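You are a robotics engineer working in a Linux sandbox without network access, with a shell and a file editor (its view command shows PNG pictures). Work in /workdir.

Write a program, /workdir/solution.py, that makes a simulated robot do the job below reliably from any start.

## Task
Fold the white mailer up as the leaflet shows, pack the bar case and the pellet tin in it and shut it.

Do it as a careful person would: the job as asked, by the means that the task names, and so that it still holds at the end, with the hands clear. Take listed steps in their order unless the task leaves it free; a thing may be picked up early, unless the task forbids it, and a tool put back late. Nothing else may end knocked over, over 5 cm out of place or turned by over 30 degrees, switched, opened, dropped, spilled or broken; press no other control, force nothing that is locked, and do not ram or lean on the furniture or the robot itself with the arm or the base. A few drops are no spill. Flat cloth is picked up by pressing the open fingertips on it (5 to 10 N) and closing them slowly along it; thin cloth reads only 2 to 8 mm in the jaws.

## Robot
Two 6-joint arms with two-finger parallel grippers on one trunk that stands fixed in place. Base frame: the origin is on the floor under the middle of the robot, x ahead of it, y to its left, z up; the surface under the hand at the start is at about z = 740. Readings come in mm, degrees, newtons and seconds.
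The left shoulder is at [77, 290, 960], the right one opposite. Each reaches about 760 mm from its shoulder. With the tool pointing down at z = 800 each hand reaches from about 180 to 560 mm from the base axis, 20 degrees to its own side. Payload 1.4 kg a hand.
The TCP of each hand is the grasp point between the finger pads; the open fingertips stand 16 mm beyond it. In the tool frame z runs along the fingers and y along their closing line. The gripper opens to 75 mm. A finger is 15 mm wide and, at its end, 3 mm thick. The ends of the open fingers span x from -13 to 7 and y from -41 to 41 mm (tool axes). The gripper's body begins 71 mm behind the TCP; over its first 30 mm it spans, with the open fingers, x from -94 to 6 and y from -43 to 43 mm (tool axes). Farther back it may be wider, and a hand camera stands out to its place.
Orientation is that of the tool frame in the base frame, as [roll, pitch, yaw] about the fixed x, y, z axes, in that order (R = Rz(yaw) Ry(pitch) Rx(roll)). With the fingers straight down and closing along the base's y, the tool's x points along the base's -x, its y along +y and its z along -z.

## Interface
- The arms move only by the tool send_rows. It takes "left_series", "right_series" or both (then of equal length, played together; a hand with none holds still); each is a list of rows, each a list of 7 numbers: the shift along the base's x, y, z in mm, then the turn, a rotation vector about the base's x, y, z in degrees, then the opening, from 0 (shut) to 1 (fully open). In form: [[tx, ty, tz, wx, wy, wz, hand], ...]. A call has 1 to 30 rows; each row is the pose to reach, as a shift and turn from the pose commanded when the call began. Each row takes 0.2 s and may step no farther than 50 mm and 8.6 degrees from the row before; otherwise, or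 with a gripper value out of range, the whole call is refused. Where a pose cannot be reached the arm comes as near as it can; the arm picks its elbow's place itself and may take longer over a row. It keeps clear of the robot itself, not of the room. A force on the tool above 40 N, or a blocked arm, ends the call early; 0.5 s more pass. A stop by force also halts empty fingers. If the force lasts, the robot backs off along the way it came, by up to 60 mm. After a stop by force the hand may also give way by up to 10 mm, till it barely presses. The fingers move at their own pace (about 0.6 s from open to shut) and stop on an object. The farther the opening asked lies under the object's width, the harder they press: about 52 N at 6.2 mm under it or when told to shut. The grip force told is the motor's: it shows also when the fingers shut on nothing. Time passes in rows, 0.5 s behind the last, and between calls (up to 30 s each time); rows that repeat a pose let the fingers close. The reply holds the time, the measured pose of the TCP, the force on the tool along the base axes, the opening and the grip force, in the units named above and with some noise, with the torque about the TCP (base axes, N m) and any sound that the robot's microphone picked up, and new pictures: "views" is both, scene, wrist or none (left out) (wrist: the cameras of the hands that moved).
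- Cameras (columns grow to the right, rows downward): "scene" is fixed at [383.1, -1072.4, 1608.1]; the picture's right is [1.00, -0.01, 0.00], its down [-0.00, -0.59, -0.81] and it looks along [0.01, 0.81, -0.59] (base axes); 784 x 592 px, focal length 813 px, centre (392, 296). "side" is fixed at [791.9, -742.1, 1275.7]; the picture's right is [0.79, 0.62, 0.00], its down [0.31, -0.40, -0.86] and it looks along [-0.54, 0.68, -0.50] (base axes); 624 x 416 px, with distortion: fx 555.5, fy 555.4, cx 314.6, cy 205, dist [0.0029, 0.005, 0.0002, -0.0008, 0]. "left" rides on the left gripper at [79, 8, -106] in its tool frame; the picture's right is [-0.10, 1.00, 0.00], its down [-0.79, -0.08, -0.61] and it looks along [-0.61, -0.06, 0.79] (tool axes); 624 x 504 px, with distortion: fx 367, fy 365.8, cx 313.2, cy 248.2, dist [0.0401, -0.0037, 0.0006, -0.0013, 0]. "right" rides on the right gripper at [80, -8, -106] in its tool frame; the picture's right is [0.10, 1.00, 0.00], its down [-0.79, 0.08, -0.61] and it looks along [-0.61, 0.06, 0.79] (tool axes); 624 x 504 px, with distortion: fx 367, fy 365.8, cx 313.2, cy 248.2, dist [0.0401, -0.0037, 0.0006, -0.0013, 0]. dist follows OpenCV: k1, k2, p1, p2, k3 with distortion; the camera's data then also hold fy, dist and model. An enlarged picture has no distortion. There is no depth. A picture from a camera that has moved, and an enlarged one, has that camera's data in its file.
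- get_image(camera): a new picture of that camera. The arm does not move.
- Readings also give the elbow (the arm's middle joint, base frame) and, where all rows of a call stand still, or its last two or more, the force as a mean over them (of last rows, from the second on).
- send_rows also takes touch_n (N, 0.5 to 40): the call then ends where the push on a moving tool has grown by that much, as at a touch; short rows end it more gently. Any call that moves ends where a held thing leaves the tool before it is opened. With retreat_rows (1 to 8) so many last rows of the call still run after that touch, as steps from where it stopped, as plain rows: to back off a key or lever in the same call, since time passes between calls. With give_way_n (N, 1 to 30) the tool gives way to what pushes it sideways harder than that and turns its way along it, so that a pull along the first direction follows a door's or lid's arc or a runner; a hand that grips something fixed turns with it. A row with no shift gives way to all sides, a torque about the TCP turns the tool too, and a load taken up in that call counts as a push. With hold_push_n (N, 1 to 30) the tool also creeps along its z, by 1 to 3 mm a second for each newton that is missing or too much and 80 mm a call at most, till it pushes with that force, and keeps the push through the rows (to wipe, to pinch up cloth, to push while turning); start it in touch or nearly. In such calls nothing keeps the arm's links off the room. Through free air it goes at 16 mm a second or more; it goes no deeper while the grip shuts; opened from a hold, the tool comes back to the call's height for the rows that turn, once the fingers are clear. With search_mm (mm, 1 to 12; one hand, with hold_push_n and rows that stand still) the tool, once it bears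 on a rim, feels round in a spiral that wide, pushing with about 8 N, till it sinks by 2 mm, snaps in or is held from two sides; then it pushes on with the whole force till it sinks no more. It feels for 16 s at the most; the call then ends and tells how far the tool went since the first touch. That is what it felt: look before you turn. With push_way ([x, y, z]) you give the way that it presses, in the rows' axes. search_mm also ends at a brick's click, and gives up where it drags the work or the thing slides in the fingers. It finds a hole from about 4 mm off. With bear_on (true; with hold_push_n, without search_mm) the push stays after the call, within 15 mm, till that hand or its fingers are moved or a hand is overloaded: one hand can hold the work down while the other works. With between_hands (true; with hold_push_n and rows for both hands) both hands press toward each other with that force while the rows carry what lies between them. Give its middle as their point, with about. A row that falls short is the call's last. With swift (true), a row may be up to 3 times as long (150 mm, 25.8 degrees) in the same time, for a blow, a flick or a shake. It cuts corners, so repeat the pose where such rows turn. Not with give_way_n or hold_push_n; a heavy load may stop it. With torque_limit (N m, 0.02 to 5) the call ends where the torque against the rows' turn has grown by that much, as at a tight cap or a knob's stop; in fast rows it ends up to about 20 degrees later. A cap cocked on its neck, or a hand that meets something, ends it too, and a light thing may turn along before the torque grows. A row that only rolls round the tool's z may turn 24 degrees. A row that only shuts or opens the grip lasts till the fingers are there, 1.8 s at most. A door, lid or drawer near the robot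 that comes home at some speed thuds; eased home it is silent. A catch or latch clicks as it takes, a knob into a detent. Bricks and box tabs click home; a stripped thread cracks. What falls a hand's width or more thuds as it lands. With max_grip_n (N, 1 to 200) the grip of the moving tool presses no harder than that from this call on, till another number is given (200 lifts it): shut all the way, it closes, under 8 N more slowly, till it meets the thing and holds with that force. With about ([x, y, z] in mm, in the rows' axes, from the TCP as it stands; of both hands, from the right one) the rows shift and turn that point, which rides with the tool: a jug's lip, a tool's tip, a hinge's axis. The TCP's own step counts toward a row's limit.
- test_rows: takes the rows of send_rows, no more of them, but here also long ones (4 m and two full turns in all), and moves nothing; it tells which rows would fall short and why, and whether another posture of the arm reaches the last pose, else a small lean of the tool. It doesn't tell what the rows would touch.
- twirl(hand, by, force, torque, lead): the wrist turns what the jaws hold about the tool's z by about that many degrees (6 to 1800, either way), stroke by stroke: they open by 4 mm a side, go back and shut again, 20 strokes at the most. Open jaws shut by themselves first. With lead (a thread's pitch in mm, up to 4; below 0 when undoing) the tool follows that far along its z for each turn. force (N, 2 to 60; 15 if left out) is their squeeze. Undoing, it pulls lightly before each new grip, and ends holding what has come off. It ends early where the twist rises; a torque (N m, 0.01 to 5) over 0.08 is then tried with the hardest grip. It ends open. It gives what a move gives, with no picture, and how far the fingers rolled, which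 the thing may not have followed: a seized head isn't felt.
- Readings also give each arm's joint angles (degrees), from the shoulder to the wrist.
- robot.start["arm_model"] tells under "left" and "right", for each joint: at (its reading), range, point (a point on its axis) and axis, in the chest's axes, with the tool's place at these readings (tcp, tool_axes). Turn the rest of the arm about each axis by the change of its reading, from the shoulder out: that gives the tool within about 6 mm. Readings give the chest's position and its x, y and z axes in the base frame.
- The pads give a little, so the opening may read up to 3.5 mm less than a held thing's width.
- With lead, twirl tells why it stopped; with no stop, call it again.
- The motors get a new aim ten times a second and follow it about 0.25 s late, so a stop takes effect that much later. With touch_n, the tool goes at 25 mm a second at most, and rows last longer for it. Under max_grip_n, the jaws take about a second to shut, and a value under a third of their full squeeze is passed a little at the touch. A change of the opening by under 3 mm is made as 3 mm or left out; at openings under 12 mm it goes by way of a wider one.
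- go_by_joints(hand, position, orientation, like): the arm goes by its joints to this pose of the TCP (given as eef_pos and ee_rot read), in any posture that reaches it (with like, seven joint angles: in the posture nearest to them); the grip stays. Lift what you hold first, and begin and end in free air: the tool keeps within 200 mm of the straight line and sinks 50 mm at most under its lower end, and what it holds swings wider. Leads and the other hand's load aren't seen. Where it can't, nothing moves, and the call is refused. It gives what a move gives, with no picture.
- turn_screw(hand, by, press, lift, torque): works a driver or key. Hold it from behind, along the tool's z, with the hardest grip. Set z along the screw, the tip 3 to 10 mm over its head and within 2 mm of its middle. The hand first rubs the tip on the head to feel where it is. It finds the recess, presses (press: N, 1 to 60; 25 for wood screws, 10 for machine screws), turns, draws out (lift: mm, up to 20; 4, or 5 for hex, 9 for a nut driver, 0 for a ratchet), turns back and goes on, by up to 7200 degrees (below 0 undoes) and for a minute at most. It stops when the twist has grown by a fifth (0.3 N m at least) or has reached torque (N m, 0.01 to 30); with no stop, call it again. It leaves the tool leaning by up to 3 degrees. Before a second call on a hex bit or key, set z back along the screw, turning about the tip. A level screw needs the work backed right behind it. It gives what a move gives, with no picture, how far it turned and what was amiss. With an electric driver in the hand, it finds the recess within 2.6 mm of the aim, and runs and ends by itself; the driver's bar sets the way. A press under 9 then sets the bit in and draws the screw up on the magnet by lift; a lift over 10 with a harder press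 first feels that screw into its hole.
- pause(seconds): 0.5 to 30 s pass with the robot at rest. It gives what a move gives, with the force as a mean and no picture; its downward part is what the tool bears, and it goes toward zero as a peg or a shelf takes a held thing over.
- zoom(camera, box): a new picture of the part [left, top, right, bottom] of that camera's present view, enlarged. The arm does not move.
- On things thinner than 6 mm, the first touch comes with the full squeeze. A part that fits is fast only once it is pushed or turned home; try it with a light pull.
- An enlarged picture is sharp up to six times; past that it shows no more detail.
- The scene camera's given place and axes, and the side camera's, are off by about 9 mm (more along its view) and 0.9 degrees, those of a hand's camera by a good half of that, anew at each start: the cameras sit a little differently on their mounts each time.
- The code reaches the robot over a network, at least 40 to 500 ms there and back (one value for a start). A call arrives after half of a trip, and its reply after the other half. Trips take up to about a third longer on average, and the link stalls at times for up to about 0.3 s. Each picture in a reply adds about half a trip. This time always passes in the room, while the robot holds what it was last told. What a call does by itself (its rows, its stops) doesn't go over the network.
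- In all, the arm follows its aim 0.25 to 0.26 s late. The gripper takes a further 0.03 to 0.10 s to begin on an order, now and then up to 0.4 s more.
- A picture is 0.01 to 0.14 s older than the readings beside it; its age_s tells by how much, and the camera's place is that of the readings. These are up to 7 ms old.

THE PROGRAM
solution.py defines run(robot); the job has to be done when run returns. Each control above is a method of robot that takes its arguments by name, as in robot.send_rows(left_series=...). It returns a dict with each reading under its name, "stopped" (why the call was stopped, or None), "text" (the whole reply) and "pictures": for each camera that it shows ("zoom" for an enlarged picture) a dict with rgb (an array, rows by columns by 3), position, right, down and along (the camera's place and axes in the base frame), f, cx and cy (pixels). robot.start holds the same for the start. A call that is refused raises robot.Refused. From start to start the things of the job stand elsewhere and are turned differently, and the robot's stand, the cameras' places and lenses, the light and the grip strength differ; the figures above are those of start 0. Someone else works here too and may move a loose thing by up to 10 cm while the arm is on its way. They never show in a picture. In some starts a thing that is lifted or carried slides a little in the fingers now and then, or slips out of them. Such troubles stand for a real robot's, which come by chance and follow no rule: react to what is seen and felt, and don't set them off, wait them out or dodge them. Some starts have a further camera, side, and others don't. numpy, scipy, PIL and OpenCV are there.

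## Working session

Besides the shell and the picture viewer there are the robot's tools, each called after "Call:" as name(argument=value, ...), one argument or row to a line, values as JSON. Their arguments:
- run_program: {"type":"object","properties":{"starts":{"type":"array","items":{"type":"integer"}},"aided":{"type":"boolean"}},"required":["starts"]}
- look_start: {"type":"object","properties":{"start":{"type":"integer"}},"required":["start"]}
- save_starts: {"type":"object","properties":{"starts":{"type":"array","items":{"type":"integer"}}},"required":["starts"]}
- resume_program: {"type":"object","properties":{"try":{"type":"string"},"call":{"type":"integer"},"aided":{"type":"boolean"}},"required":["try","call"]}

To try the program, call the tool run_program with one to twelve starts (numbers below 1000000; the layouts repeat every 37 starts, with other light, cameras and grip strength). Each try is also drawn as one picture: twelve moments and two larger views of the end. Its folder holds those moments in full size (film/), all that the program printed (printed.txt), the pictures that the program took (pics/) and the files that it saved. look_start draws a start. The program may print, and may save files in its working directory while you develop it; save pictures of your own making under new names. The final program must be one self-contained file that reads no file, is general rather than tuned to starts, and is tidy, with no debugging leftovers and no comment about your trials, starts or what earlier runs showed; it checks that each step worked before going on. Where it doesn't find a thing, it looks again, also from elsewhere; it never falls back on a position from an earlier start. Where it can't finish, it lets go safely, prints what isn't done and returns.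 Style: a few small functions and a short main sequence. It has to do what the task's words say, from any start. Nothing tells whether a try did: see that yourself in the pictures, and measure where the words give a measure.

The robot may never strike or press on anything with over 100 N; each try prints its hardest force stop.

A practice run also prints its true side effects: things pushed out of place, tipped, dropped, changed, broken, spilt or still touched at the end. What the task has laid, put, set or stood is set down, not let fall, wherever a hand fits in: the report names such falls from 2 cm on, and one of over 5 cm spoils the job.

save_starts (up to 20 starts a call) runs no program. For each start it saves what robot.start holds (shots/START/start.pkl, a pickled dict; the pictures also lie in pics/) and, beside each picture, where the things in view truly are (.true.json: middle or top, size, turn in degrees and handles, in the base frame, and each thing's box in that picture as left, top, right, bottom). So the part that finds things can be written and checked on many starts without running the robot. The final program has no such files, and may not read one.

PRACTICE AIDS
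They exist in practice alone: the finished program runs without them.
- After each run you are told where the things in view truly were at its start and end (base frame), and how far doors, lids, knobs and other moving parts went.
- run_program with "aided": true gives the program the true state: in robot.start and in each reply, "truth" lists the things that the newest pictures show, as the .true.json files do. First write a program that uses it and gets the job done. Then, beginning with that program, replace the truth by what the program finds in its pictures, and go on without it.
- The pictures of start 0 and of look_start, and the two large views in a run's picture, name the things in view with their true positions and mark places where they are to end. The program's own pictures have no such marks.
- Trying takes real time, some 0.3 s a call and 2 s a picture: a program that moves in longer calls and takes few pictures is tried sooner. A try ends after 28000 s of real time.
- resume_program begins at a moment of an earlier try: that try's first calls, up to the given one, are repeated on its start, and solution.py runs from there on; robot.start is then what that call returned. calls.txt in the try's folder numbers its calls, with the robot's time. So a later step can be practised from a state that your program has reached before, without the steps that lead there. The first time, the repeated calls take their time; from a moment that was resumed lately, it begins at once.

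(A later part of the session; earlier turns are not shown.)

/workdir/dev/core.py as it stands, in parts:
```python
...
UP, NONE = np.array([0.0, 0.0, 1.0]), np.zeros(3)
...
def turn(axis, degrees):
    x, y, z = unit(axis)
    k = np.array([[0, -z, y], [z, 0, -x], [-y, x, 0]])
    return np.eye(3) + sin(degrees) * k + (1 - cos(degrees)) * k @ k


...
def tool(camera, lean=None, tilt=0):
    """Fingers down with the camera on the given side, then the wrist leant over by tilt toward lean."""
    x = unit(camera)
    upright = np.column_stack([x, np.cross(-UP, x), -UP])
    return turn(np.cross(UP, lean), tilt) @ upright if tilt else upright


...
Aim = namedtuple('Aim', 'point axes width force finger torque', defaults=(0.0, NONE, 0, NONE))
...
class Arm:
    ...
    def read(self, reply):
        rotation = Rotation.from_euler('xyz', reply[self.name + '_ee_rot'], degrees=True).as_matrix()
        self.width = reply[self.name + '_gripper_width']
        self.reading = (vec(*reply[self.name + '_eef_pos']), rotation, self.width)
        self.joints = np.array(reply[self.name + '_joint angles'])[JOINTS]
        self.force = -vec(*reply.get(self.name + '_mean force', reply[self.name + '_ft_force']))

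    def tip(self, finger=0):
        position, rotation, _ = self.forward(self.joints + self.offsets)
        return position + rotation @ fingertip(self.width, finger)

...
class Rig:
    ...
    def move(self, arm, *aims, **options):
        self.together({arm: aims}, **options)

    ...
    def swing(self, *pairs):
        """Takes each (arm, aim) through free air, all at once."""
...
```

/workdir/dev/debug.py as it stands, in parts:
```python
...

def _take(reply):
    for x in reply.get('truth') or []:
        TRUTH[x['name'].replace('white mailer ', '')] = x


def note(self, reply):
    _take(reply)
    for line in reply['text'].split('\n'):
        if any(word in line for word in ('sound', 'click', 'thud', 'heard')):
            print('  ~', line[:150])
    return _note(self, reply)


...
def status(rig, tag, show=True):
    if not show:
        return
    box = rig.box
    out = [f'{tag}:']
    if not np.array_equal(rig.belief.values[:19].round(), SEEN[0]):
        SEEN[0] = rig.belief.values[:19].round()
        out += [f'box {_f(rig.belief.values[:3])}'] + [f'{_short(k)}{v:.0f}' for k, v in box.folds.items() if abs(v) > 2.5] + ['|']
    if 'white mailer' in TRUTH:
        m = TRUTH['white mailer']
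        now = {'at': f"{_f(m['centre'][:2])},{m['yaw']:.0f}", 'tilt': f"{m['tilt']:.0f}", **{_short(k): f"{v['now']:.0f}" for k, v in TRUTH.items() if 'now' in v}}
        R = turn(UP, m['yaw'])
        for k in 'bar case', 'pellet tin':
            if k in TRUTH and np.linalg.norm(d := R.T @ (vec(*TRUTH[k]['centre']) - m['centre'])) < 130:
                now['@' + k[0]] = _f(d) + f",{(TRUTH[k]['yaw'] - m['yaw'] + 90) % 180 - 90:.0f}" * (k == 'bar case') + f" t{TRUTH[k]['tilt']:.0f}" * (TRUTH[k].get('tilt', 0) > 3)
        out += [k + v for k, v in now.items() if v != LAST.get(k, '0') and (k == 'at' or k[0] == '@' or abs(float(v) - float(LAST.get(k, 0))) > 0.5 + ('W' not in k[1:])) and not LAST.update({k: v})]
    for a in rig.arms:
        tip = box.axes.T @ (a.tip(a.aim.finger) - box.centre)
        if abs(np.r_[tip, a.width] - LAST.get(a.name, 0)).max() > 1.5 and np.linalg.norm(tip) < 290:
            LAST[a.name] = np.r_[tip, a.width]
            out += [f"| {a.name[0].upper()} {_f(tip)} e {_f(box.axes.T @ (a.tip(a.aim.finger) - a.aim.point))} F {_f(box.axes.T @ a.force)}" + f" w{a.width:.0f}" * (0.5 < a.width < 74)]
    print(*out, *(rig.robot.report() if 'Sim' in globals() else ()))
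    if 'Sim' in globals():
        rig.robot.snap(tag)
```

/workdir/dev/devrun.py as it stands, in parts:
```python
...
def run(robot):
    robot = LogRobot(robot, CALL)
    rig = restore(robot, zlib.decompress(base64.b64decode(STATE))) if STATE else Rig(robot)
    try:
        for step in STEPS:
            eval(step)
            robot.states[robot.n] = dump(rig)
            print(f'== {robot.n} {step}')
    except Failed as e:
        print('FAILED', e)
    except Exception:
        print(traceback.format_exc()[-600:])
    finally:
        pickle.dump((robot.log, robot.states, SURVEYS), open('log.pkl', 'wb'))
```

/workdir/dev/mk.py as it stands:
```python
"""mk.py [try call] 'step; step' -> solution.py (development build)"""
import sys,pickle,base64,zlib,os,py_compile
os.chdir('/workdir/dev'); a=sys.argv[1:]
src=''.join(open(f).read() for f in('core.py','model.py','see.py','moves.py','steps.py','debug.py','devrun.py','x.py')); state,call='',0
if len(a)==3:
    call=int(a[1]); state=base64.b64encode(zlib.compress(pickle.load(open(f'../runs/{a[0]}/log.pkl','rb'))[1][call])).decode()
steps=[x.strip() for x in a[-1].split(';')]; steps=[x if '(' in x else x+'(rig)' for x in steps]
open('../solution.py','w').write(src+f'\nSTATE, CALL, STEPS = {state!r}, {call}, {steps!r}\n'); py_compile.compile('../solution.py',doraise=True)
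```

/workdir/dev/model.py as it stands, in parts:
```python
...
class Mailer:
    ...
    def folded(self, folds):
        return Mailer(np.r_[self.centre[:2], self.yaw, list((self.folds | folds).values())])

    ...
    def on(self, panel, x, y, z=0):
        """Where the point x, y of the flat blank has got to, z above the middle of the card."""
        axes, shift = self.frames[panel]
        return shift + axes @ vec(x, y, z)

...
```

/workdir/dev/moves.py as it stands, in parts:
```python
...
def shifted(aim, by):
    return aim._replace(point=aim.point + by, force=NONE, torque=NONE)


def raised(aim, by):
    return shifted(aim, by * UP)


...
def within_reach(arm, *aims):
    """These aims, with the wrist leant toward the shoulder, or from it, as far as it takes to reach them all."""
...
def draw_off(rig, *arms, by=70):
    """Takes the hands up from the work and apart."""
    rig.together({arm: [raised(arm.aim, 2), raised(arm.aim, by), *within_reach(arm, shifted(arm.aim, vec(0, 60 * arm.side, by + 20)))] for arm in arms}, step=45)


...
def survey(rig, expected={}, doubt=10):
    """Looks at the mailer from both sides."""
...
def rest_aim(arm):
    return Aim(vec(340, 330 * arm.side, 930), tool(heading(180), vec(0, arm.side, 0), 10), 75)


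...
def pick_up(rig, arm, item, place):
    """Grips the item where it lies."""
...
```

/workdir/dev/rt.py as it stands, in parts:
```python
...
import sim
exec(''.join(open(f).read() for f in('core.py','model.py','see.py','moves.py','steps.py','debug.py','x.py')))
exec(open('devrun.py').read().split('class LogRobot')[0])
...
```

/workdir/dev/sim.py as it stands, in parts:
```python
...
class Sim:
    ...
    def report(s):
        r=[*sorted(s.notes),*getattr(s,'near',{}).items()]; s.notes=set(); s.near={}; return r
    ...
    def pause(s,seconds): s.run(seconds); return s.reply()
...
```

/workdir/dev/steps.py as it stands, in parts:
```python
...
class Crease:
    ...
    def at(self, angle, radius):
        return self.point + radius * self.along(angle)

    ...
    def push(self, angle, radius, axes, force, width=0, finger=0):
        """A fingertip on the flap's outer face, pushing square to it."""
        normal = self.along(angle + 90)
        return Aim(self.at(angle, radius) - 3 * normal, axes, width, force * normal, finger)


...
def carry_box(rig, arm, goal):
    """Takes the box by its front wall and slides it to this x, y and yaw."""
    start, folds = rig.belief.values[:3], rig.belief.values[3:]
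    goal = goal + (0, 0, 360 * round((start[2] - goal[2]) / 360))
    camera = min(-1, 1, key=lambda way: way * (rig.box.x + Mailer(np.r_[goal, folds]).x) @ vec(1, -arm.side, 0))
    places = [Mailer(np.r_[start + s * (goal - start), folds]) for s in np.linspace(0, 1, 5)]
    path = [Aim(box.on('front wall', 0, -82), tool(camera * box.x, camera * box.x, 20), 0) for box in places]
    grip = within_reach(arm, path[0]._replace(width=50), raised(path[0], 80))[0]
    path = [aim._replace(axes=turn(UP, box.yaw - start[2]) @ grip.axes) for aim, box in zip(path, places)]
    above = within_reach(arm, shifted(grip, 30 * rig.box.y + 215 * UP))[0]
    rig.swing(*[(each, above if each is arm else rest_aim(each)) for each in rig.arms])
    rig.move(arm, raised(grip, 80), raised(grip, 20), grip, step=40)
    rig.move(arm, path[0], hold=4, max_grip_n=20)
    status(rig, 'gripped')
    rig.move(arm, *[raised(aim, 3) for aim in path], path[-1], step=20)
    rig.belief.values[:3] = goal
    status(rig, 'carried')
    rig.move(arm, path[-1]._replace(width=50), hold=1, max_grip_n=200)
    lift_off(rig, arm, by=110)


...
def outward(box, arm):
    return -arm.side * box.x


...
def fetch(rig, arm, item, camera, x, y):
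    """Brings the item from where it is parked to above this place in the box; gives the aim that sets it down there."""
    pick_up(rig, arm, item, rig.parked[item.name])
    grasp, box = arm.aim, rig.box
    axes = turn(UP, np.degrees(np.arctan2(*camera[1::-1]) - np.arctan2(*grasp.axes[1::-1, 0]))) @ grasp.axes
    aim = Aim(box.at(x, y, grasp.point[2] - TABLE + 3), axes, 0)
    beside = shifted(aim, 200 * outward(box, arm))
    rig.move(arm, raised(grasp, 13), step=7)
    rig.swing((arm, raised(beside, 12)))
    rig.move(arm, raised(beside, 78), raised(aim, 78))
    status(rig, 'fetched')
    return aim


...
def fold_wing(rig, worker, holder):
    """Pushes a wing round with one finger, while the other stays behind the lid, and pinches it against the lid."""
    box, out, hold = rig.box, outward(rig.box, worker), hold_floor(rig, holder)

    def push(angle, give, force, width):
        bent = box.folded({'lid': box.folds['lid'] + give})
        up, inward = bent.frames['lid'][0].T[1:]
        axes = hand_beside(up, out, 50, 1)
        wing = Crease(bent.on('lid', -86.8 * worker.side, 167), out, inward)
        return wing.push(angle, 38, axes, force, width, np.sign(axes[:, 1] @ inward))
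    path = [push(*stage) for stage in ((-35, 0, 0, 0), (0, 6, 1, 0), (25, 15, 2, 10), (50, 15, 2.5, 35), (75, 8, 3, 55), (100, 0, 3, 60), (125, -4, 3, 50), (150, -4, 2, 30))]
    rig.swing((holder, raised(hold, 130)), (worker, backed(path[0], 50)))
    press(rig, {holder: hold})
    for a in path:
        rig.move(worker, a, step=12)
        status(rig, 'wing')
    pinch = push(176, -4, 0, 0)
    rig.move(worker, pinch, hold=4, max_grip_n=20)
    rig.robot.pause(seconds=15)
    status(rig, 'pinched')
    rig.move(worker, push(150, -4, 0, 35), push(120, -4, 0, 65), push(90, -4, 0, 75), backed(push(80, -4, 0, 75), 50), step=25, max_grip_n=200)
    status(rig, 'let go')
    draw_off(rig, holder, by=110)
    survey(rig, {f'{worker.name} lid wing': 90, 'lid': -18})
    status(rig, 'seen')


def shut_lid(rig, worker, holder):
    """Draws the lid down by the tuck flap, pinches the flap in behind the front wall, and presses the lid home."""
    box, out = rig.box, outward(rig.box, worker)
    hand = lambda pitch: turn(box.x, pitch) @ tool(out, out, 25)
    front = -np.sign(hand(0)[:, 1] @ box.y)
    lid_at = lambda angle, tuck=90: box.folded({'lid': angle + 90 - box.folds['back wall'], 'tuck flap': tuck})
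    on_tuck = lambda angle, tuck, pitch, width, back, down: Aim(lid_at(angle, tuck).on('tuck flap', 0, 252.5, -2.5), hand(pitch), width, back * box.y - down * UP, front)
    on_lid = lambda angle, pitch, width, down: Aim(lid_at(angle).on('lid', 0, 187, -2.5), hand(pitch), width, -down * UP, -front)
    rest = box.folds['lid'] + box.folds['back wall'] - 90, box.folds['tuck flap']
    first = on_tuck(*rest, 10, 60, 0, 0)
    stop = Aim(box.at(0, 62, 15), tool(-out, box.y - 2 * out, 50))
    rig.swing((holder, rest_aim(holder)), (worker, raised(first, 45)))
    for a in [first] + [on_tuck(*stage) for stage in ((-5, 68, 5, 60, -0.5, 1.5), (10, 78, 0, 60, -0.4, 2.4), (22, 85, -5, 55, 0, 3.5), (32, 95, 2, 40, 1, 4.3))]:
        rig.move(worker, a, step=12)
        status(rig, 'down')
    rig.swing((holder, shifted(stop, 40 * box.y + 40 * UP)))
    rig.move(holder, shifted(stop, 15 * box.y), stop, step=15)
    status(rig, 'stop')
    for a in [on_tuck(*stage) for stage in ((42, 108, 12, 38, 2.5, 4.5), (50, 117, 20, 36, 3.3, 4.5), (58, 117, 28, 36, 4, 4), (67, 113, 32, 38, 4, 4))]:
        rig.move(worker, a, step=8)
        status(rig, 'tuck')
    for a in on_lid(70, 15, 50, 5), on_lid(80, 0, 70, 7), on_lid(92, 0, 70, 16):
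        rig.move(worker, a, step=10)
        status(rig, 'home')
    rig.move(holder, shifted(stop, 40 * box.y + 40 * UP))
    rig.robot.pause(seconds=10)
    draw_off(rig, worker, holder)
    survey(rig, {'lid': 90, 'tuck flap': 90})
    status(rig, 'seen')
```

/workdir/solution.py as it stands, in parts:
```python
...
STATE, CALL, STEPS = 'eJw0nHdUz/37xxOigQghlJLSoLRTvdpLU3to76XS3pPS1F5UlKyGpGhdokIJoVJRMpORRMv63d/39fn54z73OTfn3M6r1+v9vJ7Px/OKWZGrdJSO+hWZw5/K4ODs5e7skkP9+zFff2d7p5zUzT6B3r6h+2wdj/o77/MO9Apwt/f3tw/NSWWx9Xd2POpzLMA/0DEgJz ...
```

View /tmp/f.png

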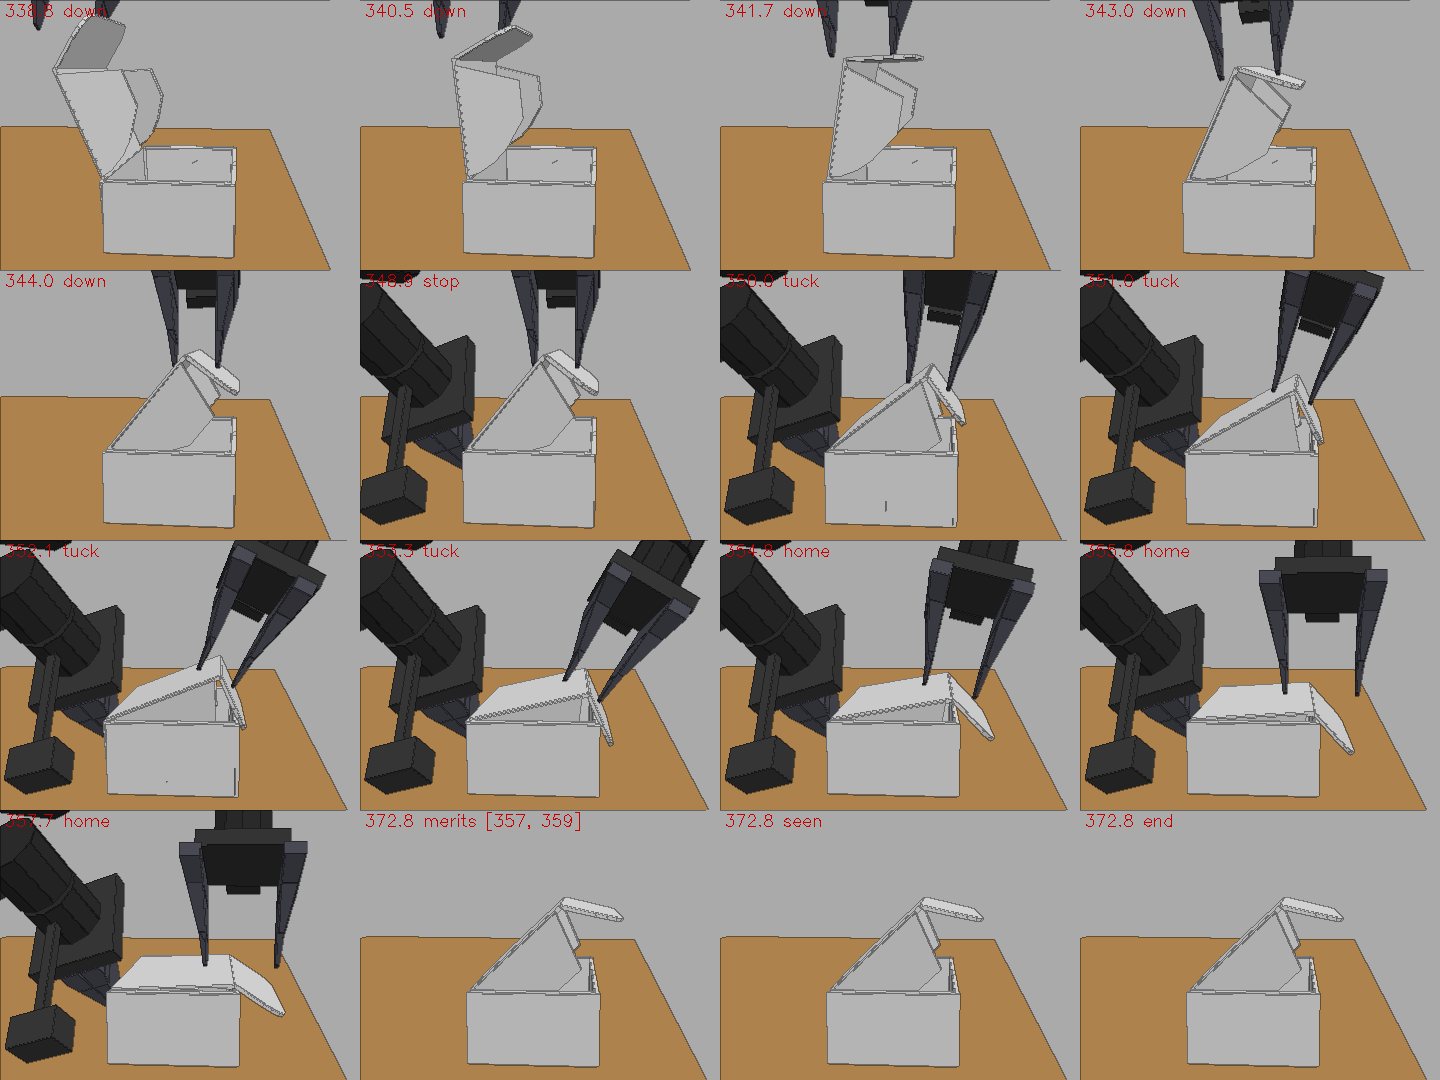

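```bash
cd /workdir/dev; export OMP_NUM_THREADS=1; python3 - <<'E'
s=open('steps.py').read()
a=s.index("def shut_lid")
s=s[:a]+'''def follow(rig, arm, aims, lead=NONE):
    """Goes through these aims one by one, leading the hand on by what it has missed the former ones by."""
    for aim in aims:
        rig.move(arm, aim._replace(point=aim.point + lead), step=12)
        lead = np.clip(lead + 0.7 * (aim.point - arm.tip(aim.finger)), -20, 20)
        status(rig, f'follow {(rig.box.axes.T @ lead).round()} {(rig.box.axes.T @ (arm.tip(aim.finger) - aim.point)).round()}')
    return lead


def shut_lid(rig, worker, holder, pinch=117):
    """Draws the lid down by the tuck flap, pinches the flap in behind the front wall, and presses the lid home."""
    box, out = rig.box, outward(rig.box, worker)
    hand = lambda angle: turn(box.x, np.interp(angle, (-20, 22, 58), (10, -5, 28))) @ tool(out, out, 25)
    front = -np.sign(hand(0)[:, 1] @ box.y)

    def on_tuck(angle):
        fold, width, back, down = (np.interp(angle, (-20, 0, 22, 35, 50, 58, 67), row) for row in (
            (55, 70, 85, 100, pinch, pinch, pinch - 4), (60, 60, 55, 39, 36, 36, 38), (0, -0.5, 0, 2, 4, 4.5, 4.5), (0, 1.5, 3, 3.5, 3.5, 3, 3)))
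        point = box.folded({'back wall': 90, 'lid': angle, 'tuck flap': fold}).on('tuck flap', 0, 252.5, -2.5)
        return Aim(point, hand(angle), width, back * box.y - down * UP, front)

    def on_lid(angle, pitch, width, down):
        return Aim(box.folded({'back wall': 90, 'lid': angle}).on('lid', 0, 187, -2.5), hand(pitch), width, -down * UP, -front)
    first = Aim(box.on('tuck flap', 0, 252.5, -4), hand(box.folds['lid']), 60, NONE, front)
    stop = Aim(box.at(0, 61, 1), tool(-out, box.y - 2 * out, 45), 0, -15 * UP)
    rig.swing((holder, rest_aim(holder)), (worker, raised(first, 45)))
    rig.move(worker, first, *[on_tuck(angle) for angle in (-5, 10, 22) if angle > box.folds['lid'] + 5], step=12)
    status(rig, 'down')
    rig.swing((holder, shifted(stop, 45 * box.y + 45 * UP)))
    rig.move(holder, shifted(stop, 15 * box.y + 6 * UP), raised(stop, 4), stop, step=15)
    status(rig, 'stop')
    follow(rig, worker, map(on_tuck, (30, 36, 42, 47, 50, 52, 56, 61, 67)))
    for a in on_lid(70, 45, 50, 5), on_lid(80, 27, 70, 7), on_lid(92, 27, 70, 16):
        rig.move(worker, a, step=10)
        status(rig, 'home')
    rig.move(holder, raised(stop, 3), shifted(stop, 45 * box.y + 45 * UP))
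    rig.robot.pause(seconds=10)
    draw_off(rig, worker, holder)
    survey(rig, {'lid': 90, 'tuck flap': 90})
    status(rig, 'seen')
'''
open('steps.py','w').write(s)
E
timeout 570 python3 rt.py wings shut 'shut_lid(rig,R,L)' '[((-60,520,160),(0,0,90))]' 2>&1 | cut -c1-250
```

```text
down: box 362,2,-90 FW87 BW86 lid-20 TF55 RFE82 RBE82 RLW100 ROW87 RWT95 RIW91 LFE82 LBE94 LLW99 LOW87 LWT96 LIW91 | at362,2,-90 FW90 BW90 lid25 TF79 RFE90 RBE90 ROW89 RWT96 RIW83 RLW101 LFE90 LBE90 LOW89 LWT96 LIW83 LLW101 @b-2,31,10,0 @p2,-16,10 | 
stop: | L -2,59,3 e -2,-2,2 F 2,3,-19 ('hands', (22, 347.4, 'left j4', 'right finger-1 2'))
follow [-1.  4.  1.] [ 2. -6. -1.]: lid35 TF86 RIW84 | R 2,-33,136 e 2,-6,-1 F 2,-2,-5 w45 ('hands', (22, 347.6, 'left j4', 'right finger-1 2'))
follow [-3.  7.  1.] [ 2. -3. -1.]: at365,3,-89 lid41 TF94 RWT95 @b-0,31,10,0 | R 2,-35,124 e 3,-8,-2 F 1,0,-5 w39
follow [-4.  9.  3.] [ 2. -3. -2.]: lid48 TF101 | R 2,-38,111 e 5,-10,-3 F 1,1,-5 w38
follow [-5.  8.  4.] [ 2.  2. -2.]: tilt3 BW86 lid60 @b-0,32,8,0 @p2,-16,11 | R 2,-34,102 e 6,-7,-4 F 1,2,-4 w37 left finger 2 x back wall
follow [-7.  8.  5.] [ 2.  0. -2.]: lid63 TF103 | R 2,-36,96 e 7,-8,-6 F 1,2,-4 w36 left finger 2 x back wall
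follow [-8.  7.  6.] [ 2.  1. -1.]: | R 2,-36,94 e 9,-7,-7 F 1,2,-4 w36 left finger 2 x back wall
follow [-10.   6.   7.] [ 2.  1. -1.]: lid68 LWT95 | R 2,-38,87 e 10,-6,-7 F 1,2,-3 w36 left finger 2 x back wall
follow [-11.   6.   8.] [ 2.  1. -2.]: lid73 | R 2,-41,79 e 12,-5,-9 F -1,4,-5 w37 left finger 2 x back wall
follow [-13.   4.   7.] [2. 2. 2.]: lid77 TF100 LIW84 | R 2,-42,72 e 13,-3,-6 F -2,5,-6 w39 left finger 2 x back wall
home: tilt0 FW86 BW88 lid74 TF97 RWT94 RIW85 @b-0,31,10,0 @p2,-16,10 | R 6,-9,87 e 6,4,-3 F -2,1,-3 w50 left finger 2 x back wall
home: BW90 lid89 TF90 LWT94 @p2,-17,10 | R 8,-19,66 e 8,-3,-12 F -1,2,-3 w70
home: lid92 TF88 LWT95 | R 9,-21,62 e 9,-3,-0 F 0,-2,-22 w70
merits [374, 212]: RIW84 LIW83 left SHORT at 372s
seen: box 364,3,-89 FW83 BW90 lid81 TF90 RFE81 RBE82 RLW100 ROW88 RWT96 RIW91 LFE81 LBE94 LLW99 LOW88 LWT96 LIW91 |
```

```bash
cd /workdir/dev; export OMP_NUM_THREADS=1; python3 - <<'E'
s=open('steps.py').read()
s=s.replace("(60, 60, 55, 39, 36, 36, 38), (0, -0.5, 0, 2, 4, 4.5, 4.5)","(70, 70, 65, 52, 48, 48, 50), (0, -0.5, 0.5, 2.5, 3.5, 4, 4)")
s=s.replace("252.5","262").replace("hand(box.folds['lid']), 60,","hand(box.folds['lid']), 70,").replace("pinch=117","pinch=120")
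s=s.replace("on_lid(70, 45, 50, 5)","on_lid(70, 45, 60, 5)").replace("on('lid', 0, 187, -2.5)","on('lid', 0, 182, -2.5)")
s=s.replace("stop = Aim(box.at(0, 61, 1), tool(-out, box.y - 2 * out, 45), 0, -15 * UP)","stop = Aim(box.at(0, 60, 1), turn(box.x, -14) @ tool(-out, -out, 43), 0, -15 * UP)")
open('steps.py','w').write(s)
E
timeout 570 python3 rt.py wings shut 'shut_lid(rig,R,L)' '[((-60,520,160),(0,0,90))]' 2>&1 | cut -c1-200
```

```text
down: box 362,2,-90 FW87 BW86 lid-20 TF55 RFE82 RBE82 RLW100 ROW87 RWT95 RIW91 LFE82 LBE94 LLW99 LOW87 LWT96 LIW91 | at362,2,-90 FW90 BW90 lid23 TF84 RFE90 RBE90 ROW89 RWT96 RIW83 RLW101 LFE90 LBE90 L
stop: at361,3,-89 RWT95 RIW84 @b-0,30,10,0 @p3,-17,10 | L -7,79,3 e -7,19,2 F 3,1,-19 | R 2,-28,149 e 2,-2,0 F -1,-0,-4 w65 left rail x lid ('hands', (15, 345.8, 'left rail', 'right finger-1 0'))
follow [-2.  1.  1.] [ 3. -1. -1.]: lid32 TF95 | R 3,-36,130 e 3,-1,-1 F 2,-2,-5 w57 ('hands', (20, 347.4, 'left rail', 'right finger-1 0'))
follow [-3.  2.  2.] [ 2. -1. -1.]: at363,3,-89 lid39 TF101 @b-1,31,10,0 @p2,-17,10 | R 2,-39,116 e 4,-2,-2 F 1,-0,-4 w52
follow [-5.  3.  3.] [ 2. -2. -2.]: at369,4,-88 lid48 | R 2,-41,102 e 5,-4,-4 F 1,0,-4 w50 left rail x lid
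follow [-8.  5.  6.] [ 4. -2. -3.]: at374,4,-86 lid55 TF99 @p2,-16,10 | R 4,-39,90 e 9,-6,-7 F 1,1,-3 w49 left rail x lid
follow [-11.   5.   7.] [ 5. -1. -3.]: at377,4,-86 lid57 TF102 @b-1,30,10,0 @p2,-17,10 | R 5,-37,86 e 12,-6,-8 F 1,1,-3 w48 left rail x lid
follow [-14.   5.   9.] [ 5.  1. -2.]: at378,4,-85 TF100 @b-1,31,10,0 @p2,-16,10 | R 5,-36,83 e 15,-5,-10 F 0,1,-2 w48 left rail x lid
follow [-17.   4.   8.] [4. 2. 1.]: at379,4,-85 lid59 | R 4,-36,80 e 18,-3,-8 F -0,1,-4 w48 left rail x lid
follow [-18.   1.   4.] [2. 4. 7.]: | R 2,-37,77 e 19,-0,-2 F -3,5,-10 w49 left rail x lid
follow [-14.  -5.   2.] [-5.  8.  3.]: at381,5,-85 lid67 TF105 @p2,-17,10 | R -5,-34,64 e 13,7,-1 F -1,3,-6 w51 left finger 2 x back wall left rail x lid
home: at374,3,-85 FW86 TF100 LWT95 LIW84 @b-1,30,10,0 | R -1,1,91 e -1,9,3 F 1,-1,-1 w60 left finger 2 x back wall
home: at373,3,-85 lid90 TF89 RWT94 @b-0,30,10,0 @p3,-17,10 | R 7,-15,65 e 7,-4,-12 F 0,1,-3 w70
home: lid92 | R 8,-17,62 e 8,-4,-1 F 0,-2,-22 w70
merits [381, 275]: at373,2,-85 RWT95 LWT96 LIW83 @b-1,30,10,0 @p2,-17,10
seen: box 372,2,-85 FW83 BW89 lid82 TF89 RFE81 RBE82 RLW100 ROW87 RWT96 RIW91 LFE81 LBE94 LLW99 LOW88 LWT96 LIW91 |
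```

```bash
cd /workdir/dev; python3 -c "
import cv2; a=cv2.imread('/tmp/f.png'); cv2.imwrite('/tmp/m.png',a[:540])"
```

```text
(no output)
```

View /tmp/m.png

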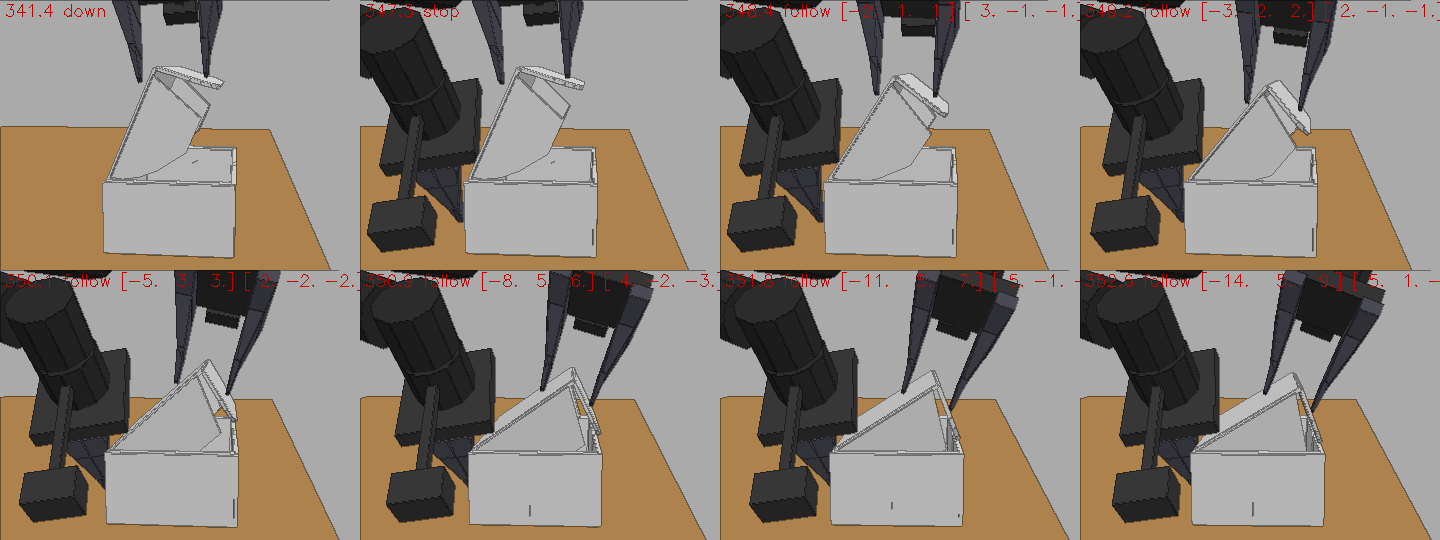

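```bash
cd /workdir/dev; export OMP_NUM_THREADS=1; python3 - <<'E'
s=open('steps.py').read()
a=s.index("def shut_lid")
s=s[:a]+'''def shut_lid(rig, arm, pinch=118):
    """Draws the lid down by the tuck flap, with the other finger ever nearer to the lid's hinge. Pinched like that, the flap
    goes in behind the front wall and the box is not pushed away. Then presses the lid home."""
    box, out = rig.box.folded({'back wall': 90}), outward(rig.box, arm)
    hand = lambda pitch: turn(box.x, pitch) @ tool(out, out, 20)
    front = -np.sign(hand(0)[:, 1] @ box.y)

    def straddle(angle):
        fold, low, slack, down = (np.interp(angle, (-20, 0, 22, 32, 42, 50, 58, 66), row) for row in (
            (55, 70, 84, 94, 107, pinch, pinch, pinch - 4), (104, 104, 80, 62, 48, 40, 38, 38), (30, 30, 16, 2, 0, 0, 0, 0), (0, 1.5, 3, 4, 5, 6, 7, 8)))
        bent = box.folded({'lid': angle, 'tuck flap': fold})
        tip = bent.on('tuck flap', 0, 262, -2.5)
        _, y, z = box.axes.T @ (bent.on('lid', 0, 115 + low, -2.5) - tip)
        return Aim(tip, hand(max(-6, np.degrees(np.arctan2(z, y)))), min(75, np.hypot(y, z) - 2 + slack), -down * UP, front)

    def on_lid(angle, low, down):
        return Aim(box.folded({'lid': angle}).on('lid', 0, 115 + low, -3), hand(0), 75, -down * UP, -front)
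    first = Aim(rig.box.on('tuck flap', 0, 262, -4), hand(5), 70, NONE, front)
    rig.swing(*[(each, raised(first, 45) if each is arm else rest_aim(each)) for each in rig.arms])
    rig.move(arm, first, *[straddle(angle) for angle in (-5, 10, 22) if angle > box.folds['lid'] + 5], step=12)
    status(rig, 'down')
    follow(rig, arm, map(straddle, (28, 34, 40, 45, 50, 54, 58, 62, 66)))
    for a in on_lid(70, 38, 10), on_lid(82, 42, 14), on_lid(92, 50, 20):
        rig.move(arm, a, step=10)
        status(rig, 'home')
    rig.robot.pause(seconds=10)
    draw_off(rig, arm)
    survey(rig, {'lid': 90, 'tuck flap': 90})
    status(rig, 'seen')
'''
open('steps.py','w').write(s)
E
timeout 570 python3 rt.py wings shut 'shut_lid(rig,R)' '[((-60,520,160),(0,0,90))]' 2>&1 | cut -c1-220
```

```text
FAILED the right hand cannot reach [445.   3. 981.]
```

```bash
cd /workdir/dev; export OMP_NUM_THREADS=1; python3 - <<'E'
s=open('steps.py').read()
s=s.replace("first = Aim(rig.box.on('tuck flap', 0, 262, -4), hand(5), 70, NONE, front)","first = Aim(rig.box.on('tuck flap', 0, 262, -4), hand(5), 70, NONE, front)\n    above, first = within_reach(arm, raised(first, 35), first)")
s=s.replace("(each, raised(first, 45) if each is arm else rest_aim(each)) for each in rig.arms])\n    rig.move(arm, first, *[straddle(angle) for angle","(each, above if each is arm else rest_aim(each)) for each in rig.arms])\n    rig.move(arm, first, *[within_reach(arm, straddle(angle))[0] for angle")
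open('steps.py','w').write(s)
E
timeout 570 python3 rt.py wings shut 'shut_lid(rig,R)' '[((-60,520,160),(0,0,90))]' 2>&1 | cut -c1-220
```

```text
down: box 362,2,-90 FW87 BW86 lid-20 TF55 RFE82 RBE82 RLW100 ROW87 RWT95 RIW91 LFE82 LBE94 LLW99 LOW87 LWT96 LIW91 | at362,2,-90 FW90 BW90 lid24 TF83 RFE90 RBE90 ROW89 RWT96 RIW83 RLW101 LFE90 LBE90 LOW89 LWT96 LIW83 LLW
follow [-0.  4.  2.] [ 1. -5. -3.]: lid32 TF86 | R 1,-39,134 e 1,-5,-3 F 3,-4,-4 w64
follow [-1.  8.  2.] [ 1. -6. -1.]: lid38 TF90 | R 1,-44,123 e 1,-9,-3 F 1,-0,-5 w62
follow [-1. 11.  0.] [ 1. -5.  3.]: lid42 TF96 | R 1,-45,112 e 2,-13,0 F 1,1,-7 w62
follow [-2. 16. -2.] [ 1. -6.  3.]: lid49 TF101 RIW84 | R 1,-45,102 e 3,-17,3 F 2,-1,-8 w62
follow [-3. 17. -3.] [ 1. -2.  1.]: at363,2,-90 tilt4 BW87 lid64 TF104 RWT95 @b-2,32,8,0 t4 @p2,-16,11 t4 | R 1,-39,90 e 4,-17,3 F 0,2,-9 w61
follow [-4. 11. -0.] [ 1.  8. -4.]: at365,2,-90 tilt13 BW86 lid80 TF102 LWT95 @b-2,32,3,0 t13 @p2,-14,13 t13 | R 1,-31,78 e 5,-9,-1 F 1,-0,-8 w62
follow [-6. 12.  3.] [ 2. -1. -5.]: at364,2,-90 tilt7 lid82 TF97 LIW84 @b-2,32,6,0 t7 @p2,-16,12 t7 | R 2,-41,71 e 6,-12,-4 F 2,-0,-7 w63
follow [-7. 16.  7.] [ 3. -7. -6.]: at363,2,-89 tilt0 FW89 TF93 RWT94 RIW85 LWT94 @b-1,31,10,0 @p2,-16,10 | R 3,-49,63 e 8,-18,-9 F 1,1,-6 w64
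follow [-10.  20.  11.] [ 3. -6. -6.]: at364,2,-89 lid87 TF91 @p2,-17,10 | R 3,-50,57 e 10,-22,-13 F 3,-0,-6 w65
home: FW86 BW90 lid90 LWT95 @b-1,30,10,0 | R 3,14,65 e 3,-5,-14 F -1,2,-5
home: lid92 TF88
home: | R 3,14,63 e 3,10,-1 F 3,-6,-19
merits [375, 215]: at363,2,-89 LIW83 @b-0,31,10,0 @p2,-16,10
seen: box 363,2,-89 FW83 BW90 lid81 TF89 RFE81 RBE82 RLW100 ROW88 RWT96 RIW91 LFE81 LBE94 LLW99 LOW88 LWT96 LIW91 |
```

```bash
cd /workdir/dev; export OMP_NUM_THREADS=1; python3 - <<'E'
s=open('steps.py').read()
a=s.index("def follow")
s=s[:a]+'''def shut_lid(rig, arm, pinch=118):
    """Draws the lid down by the tuck flap till the other finger lands on the lid, pinches the flap in behind the front wall,
    and presses the lid home."""
    box, out = rig.box.folded({'back wall': 90}), outward(rig.box, arm)
    hand = lambda pitch: turn(box.x, pitch) @ tool(out, out, 20)
    front = -np.sign(hand(0)[:, 1] @ box.y)
    on_tuck = lambda angle, fold: box.folded({'lid': angle, 'tuck flap': fold}).on('tuck flap', 0, 262, -3)
    on_lid = lambda angle, radius: box.folded({'lid': angle}).on('lid', 0, 115 + radius, -3)
    first = Aim(rig.box.on('tuck flap', 0, 262, -4), hand(0), 75, NONE, front)
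    above, first = within_reach(arm, raised(first, 35), first)
    rig.swing(*[(each, above if each is arm else rest_aim(each)) for each in rig.arms])
    rig.move(arm, first, *[within_reach(arm, Aim(on_tuck(angle, fold), hand(pitch), 75, -down * UP, front))[0]
                           for angle, fold, pitch, down in ((-5, 66, 0, 1), (10, 76, 0, 2), (25, 82, -5, 2.5), (40, 82, -12, 2.5)) if angle > box.folds['lid']], step=12)
    status(rig, 'down')
    for angle, fold, back, down in (46, 95, 1, 4), (49, 108, 2, 4.5), (52, pinch, 2.5, 4.5), (58, pinch, 2.5, 4.5), (66, pinch - 4, 2.5, 5):
        radius = np.clip(np.linalg.norm(np.cross(arm.tip(-front) - on_lid(angle, 0), box.x)), 40, 70 if angle > 46 else 48)
        _, y, z = box.axes.T @ (on_lid(angle, radius) - on_tuck(angle, fold))
        rig.move(arm, Aim(on_lid(angle, radius), hand(np.degrees(np.arctan2(z, y))), min(75, np.hypot(y, z) - 3), back * box.y - down * UP, -front), step=8, hold=1)
        status(rig, f'tuck {angle} {radius:.0f} {(box.axes.T @ (arm.tip(front) - box.centre)).round()}')
    for angle, down in (72, 7), (84, 11), (92, 20):
        rig.move(arm, Aim(on_lid(angle, radius), hand(0), 75, -down * UP, -front), step=10)
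        status(rig, 'home')
    rig.robot.pause(seconds=10)
    draw_off(rig, arm)
    survey(rig, {'lid': 90, 'tuck flap': 90})
    status(rig, 'seen')
'''
open('steps.py','w').write(s)
E
timeout 570 python3 rt.py wings shut 'shut_lid(rig,R)' '[((-60,520,160),(0,0,90))]' 2>&1 | cut -c1-220
```

```text
down: box 362,2,-90 FW87 BW86 lid-20 TF55 RFE82 RBE82 RLW100 ROW87 RWT95 RIW91 LFE82 LBE94 LLW99 LOW87 LWT96 LIW91 | at362,2,-90 FW90 BW90 lid43 TF79 RFE90 RBE90 ROW89 RWT96 RIW83 RLW101 LFE90 LBE90 LOW89 LWT96 LIW83 LLW
tuck 46 48 [ -0. -55. 105.]: lid49 TF87 | R -0,16,98 e -0,-5,-0 F 2,-3,-5 w70
tuck 49 52 [ -0. -48.  91.]: lid53 TF104 | R -0,13,95 e -0,-4,-4 F 3,-2,-4 w60
tuck 52 52 [ -0. -43.  83.]: lid56 TF115 | R -0,11,93 e -0,-4,-4 F 3,-1,-4 w53
tuck 58 53 [ -0. -45.  72.]: at363,2,-90 lid63 RIW84 @b-2,30,10,0 @p2,-17,10 | R 0,8,88 e 0,-3,-5 F 3,-1,-3 w53
tuck 66 53 [  0. -48.  59.]: lid70 TF111 RWT95 @b-1,30,10,0 | R 0,4,82 e 0,-3,-5 F 3,-1,-3 w55
home: FW86 lid72 TF99 LWT95 LIW84 @b-1,30,10,1 | R 3,8,79 e 3,3,-2 F -2,3,-6
home: lid92 TF88 | R 4,3,63 e 4,1,-8 F 3,-5,-10
home:
merits [374, 216]: at362,2,-89 lid89 TF90 @b-0,31,10,0 @p2,-16,10
seen: box 362,2,-89 FW83 BW89 lid81 TF87 RFE81 RBE82 RLW100 ROW88 RWT96 RIW91 LFE81 LBE94 LLW99 LOW88 LWT96 LIW91 |
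```

```bash
cd /workdir/dev; export OMP_NUM_THREADS=1; python3 - <<'E'
s=open('steps.py').read()
s=s.replace("""    pick_up(rig, arm, item, rig.parked[item.name])
""","""    rig.swing(*[(each, rest_aim(each)) for each in rig.arms])
    pick_up(rig, arm, item, rig.parked[item.name])
""")
s=s.replace("""    for a in path:
        rig.move(worker, a, step=12)
        status(rig, 'wing')
    pinch = push(176, -4, 0, 0)
    rig.move(worker, pinch, hold=4, max_grip_n=20)
    rig.robot.pause(seconds=15)
""","""    for a in path[:3], path[3:5], path[5:]:
        rig.move(worker, *a, step=12)
        status(rig, 'wing')
    pinch = push(176, -4, 0, 0)
    rig.move(worker, pinch, hold=4, max_grip_n=20)
    rig.robot.pause(seconds=6)
""")
open('steps.py','w').write(s)
s=open('debug.py').read()
s=s.replace("    print(*out, *(rig.robot.report() if 'Sim' in globals() else ()))","    say(*out, *(rig.robot.report() if 'Sim' in globals() else ()))")
s=s.replace("print('  ~', line[:150])","say('  ~', line[:150])")
s=s.replace("def _take(reply):","""def say(*words):
    if globals().get('QUIET'):
        print(*words, file=open('status.txt', 'a'))
    else:
        print(*words)


def _take(reply):""")
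open('debug.py','w').write(s)
s=open('devrun.py').read()
s=s.replace("print(f'== {robot.n} {step}')","say(f'== {robot.n} {step}')").replace("print('FAILED', e)","print('FAILED', step, e)")
open('devrun.py','w').write(s)
s=open('mk.py').read()
s=s.replace("\\nSTATE, CALL, STEPS = {state!r}, {call}, {steps!r}","\\nSTATE, CALL, STEPS, QUIET = {state!r}, {call}, {steps!r}, {not call}")
s=s.replace("steps=[x if '(' in x else x+'(rig)' for x in steps]","steps=[x.replace(',R',',rig.right').replace(',L',',rig.left') if '(' in x else x+'(rig)' for x in steps]")
open('mk.py','w').write(s)
E
FOLD='crack_lid; fold_front; fold_back; face_box; fold_ears(rig,R,L); fold_ears(rig,L,R); fold_side(rig,R,L); fold_side(rig,L,R); pack_case; pack_tin; fold_tuck(rig,R,L); fold_wing(rig,R,L); fold_wing(rig,L,R); shut_lid(rig,R)'
echo "$FOLD" > seq.txt
(python3 rt.py 390,-40,2 A "$FOLD" > /tmp/A.txt 2>&1 &) ; time python3 rt.py 360,35,177 B "$FOLD" > /tmp/B.txt 2>&1; cut -c1-170 /tmp/B.txt | grep -v -E "^(merits|pushed|carried|tipped|dropped|gap)" | tail -75
```

```text
held: at360,36,177 tilt2 FW12 BW2 | L -34,-97,2 e 1,-1,-3 F 3,1,1 | R 2,21,5 e 2,-1,2 F 0,-1,-24
swept 142 8.8: tilt0 FW144 BW0 RFE-10 LFE-10 | L -33,-19,29 e 2,-8,4 F -6,9,-11
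held: FW148 RFE-14 LFE-14 | L -33,-17,27 e 2,-5,0 F -4,13,-20
front free: at360,35,177 FW82 RFE-3 LFE-3 | L -33,-144,132 e -1,-3,-0 F -4,-1,-0 | R -5,84,93 e -2,2,0 F 3,1,0
seen: box 359,36,177 FW82 lid19 |
lid up: BW9 lid61 | L 2,-19,3 e 2,-0,-0 F 0,-1,-23 | R 0,152,105 e 0,1,0 F 3,-4,0
under: at360,36,177 lid48 | R 1,116,8 e 1,4,-1 F -3,-5,-1 right rail x lid right rail x tuck flap
swept 142 9.8: BW143 lid-45 RBE-8 LBE-8 | R -1,13,34 e -1,5,8 F -4,-12,-13 left j5 x tuck flap left rail x lid right rail x lid
held: BW148 lid-53 RBE-13 LBE-13 | L 1,-21,3 e 1,-2,-0 F 1,1,-23 | R -1,11,30 e -1,2,2 F -3,-18,-28 left rail x lid
back free: at361,39,177 BW79 lid-23 RBE-2 LBE-2 | L -4,-20,117 e -4,-1,4 F -1,1,1 left j5 x tuck flap left rail x lid
seen: box 360,39,177 FW83 BW78 lid-22 LFE-3 LBE-3 | | L 8,-100,257 e -1,0,2 F -1,2,2
gripped: at362,40,177 FW89 | R 1,-55,25 e 1,3,-5 F 2,2,-0 w3
seen: box 358,1,270 FW80 BW79 lid-23 LFE-3 LBE-3 | tilt0 FW82 BW79
ear: FW75 RFE156 | L -35,-2,6 e -0,-2,3 F 1,1,-19 | R 66,-38,15 e 3,-2,-2 F -4,-5,0
ear: at360,1,-90 FW82 BW74 RFE83 RBE155 | R 66,42,18 e 3,6,-0 F -4,5,-3
ears free: BW79 RBE83 | L -96,0,124 e -1,1,1 F -2,-2,-0 | R 232,29,139 e 2,1,-0 F 1,4,-0
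seen: box 359,1,270 FW80 BW79 lid-23 RFE84 RBE83 LFE-3 |
ear: FW75 LFE156 | L -65,-39,15 e -3,-2,-2 F 4,-5,0 | R 35,-1,6 e 0,-1,3 F -2,1,-19
ear: FW82 BW74 LFE83 LBE155 | L -66,42,18 e -3,6,-0 F 4,5,-3
ears free: BW79 LBE83 | L -232,28,139 e -2,1,-0 F -1,4,0 | R 96,1,124 e 1,1,1 F 2,-2,-0
seen: box 359,1,270 FW80 BW80 lid-24 RFE84 RBE83 ROW3 RIW-3 LFE85 LBE84 LOW3 LWT-3 LIW-3 |
under: at358,2,-90 FW90 ROW6 RWT4 RIW3 | L -42,-57,30 e -2,-2,-3 F 1,-0,-13 w3 | R 205,-15,3 e 2,0,-2 F -3,-2,2
righted: FW92 BW92 lid-7 ROW11 RWT-0 RIW-0 RLW5 | R 100,65,107 e 0,-2,-1 F -2,-5,1
under: FW90 BW79 lid-23 ROW15 RLW-0 | R 201,-16,11 e -1,-1,0 F -2,-3,1
up: RFE89 RBE88 ROW85 RWT4 RIW3 | R 103,-16,108 e -2,-1,1 F -1,-4,0
over: BW80 ROW87 RWT74 RIW25 | R 68,-9,65 e -2,-4,-1 F -2,2,-5
down: BW81 ROW88 RIW76 | R 69,-6,33 e 4,-1,-1 F 2,-1,-5 w66
  ~ heard: click, click
pinched: RBE90 ROW90 RWT75 RIW105 | R 94,-4,24 e 1,1,1 F -2,0,-4 w10
dragged: BW82 RWT76
opened: RWT73 | R 95,-7,12 e 2,-2,-2 F -0,-1,-1 w50
side free: RWT74 RIW104 | L -101,-55,153 e -1,1,1 F -2,-2,-1 w30 | R 155,-5,134 e 2,-0,1 F 1,-2,-1 w50
seen: box 358,2,270 FW87 BW83 lid-24 RFE83 RBE81 ROW86 RWT95 RIW92 LFE85 LBE84 LOW4 LWT-3 LIW-4 |
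under: at356,4,-90 BW83 RWT75 RIW103 LOW7 LWT4 LIW4 | L -204,-15,3 e -1,-0,-2 F 2,-2,2 | R 40,-57,30 e 0,-2,-3 F 0,-1,-13 w3
righted: BW90 lid-5 RWT77 RIW101 LOW16 LWT-0 LIW-0 LLW5 | L -100,65,107 e 0,-2,-2 F 2,-4,1
under: BW83 lid-23 ROW89 RWT79 RIW100 LLW-0 | L -201,-16,11 e 1,-1,0 F 2,-3,1
up: LFE90 LBE89 LOW86 LWT4 LIW3 | L -103,-16,107 e 2,-1,1 F 1,-4,0
over: LOW90 LWT84 LIW9 | L -66,-9,65 e 4,-4,-1 F 3,2,-5
down: BW84 LWT85 LIW65 | L -71,-6,32 e -6,-1,-2 F -2,-1,-5 w66
  ~ heard: click, click
pinched: LIW96 | L -96,-5,23 e -3,0,-0 F 2,1,-3 w10
dragged: LWT90 LIW91
opened: LOW88 LWT84 LIW88 | L -96,-5,12 e -3,-0,-1 F 0,-1,-1 w50
side free: at355,-37,-83 LOW90 LWT89 LIW94 | L -155,-5,134 e -2,-0,1 F -2,-2,-1 w50 | R 101,-55,153 e 1,1,1 F 2,-2,-1 w30
met 109/741:
seen: box 361,-83,285 FW87 BW86 lid-25 RFE83 RBE81 ROW85 RWT94 RIW92 LFE80 LBE81 LOW87 LWT96 LIW91 | | R 55,7,255 e -0,1,0 F -0,3,2
bar case [380. 479. -80.] [380.  479.  -80.1]: at400,-192,-56 LOW88 LWT87 LIW91
fetched: at535,-326,-24 FW89 LOW90 LWT89 LIW94 | L -1,7,80 e -1,-2,-5 F 6,3,2 w43 SWING left finger 0 x bar case
laid: at588,-349,-15 LOW89 LWT87 LIW91 | L -2,6,3 e -2,-3,-4 F -1,-1,-0 w54
before: at629,-361,-8 LWT89 LIW93 | L -2,-32,5 e -2,-2,-3 F -2,-1,-1
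shoved: at653,-365,-4 LWT84 LIW88 | L 1,-19,9 e 1,-3,1 F 5,4,-1 w43
met 1/719: at734,-368,9
met 30/455:
FAILED the mailer was lost from sight
real	1m17.463s
user	1m15.627s
sys	0m0.162s
```

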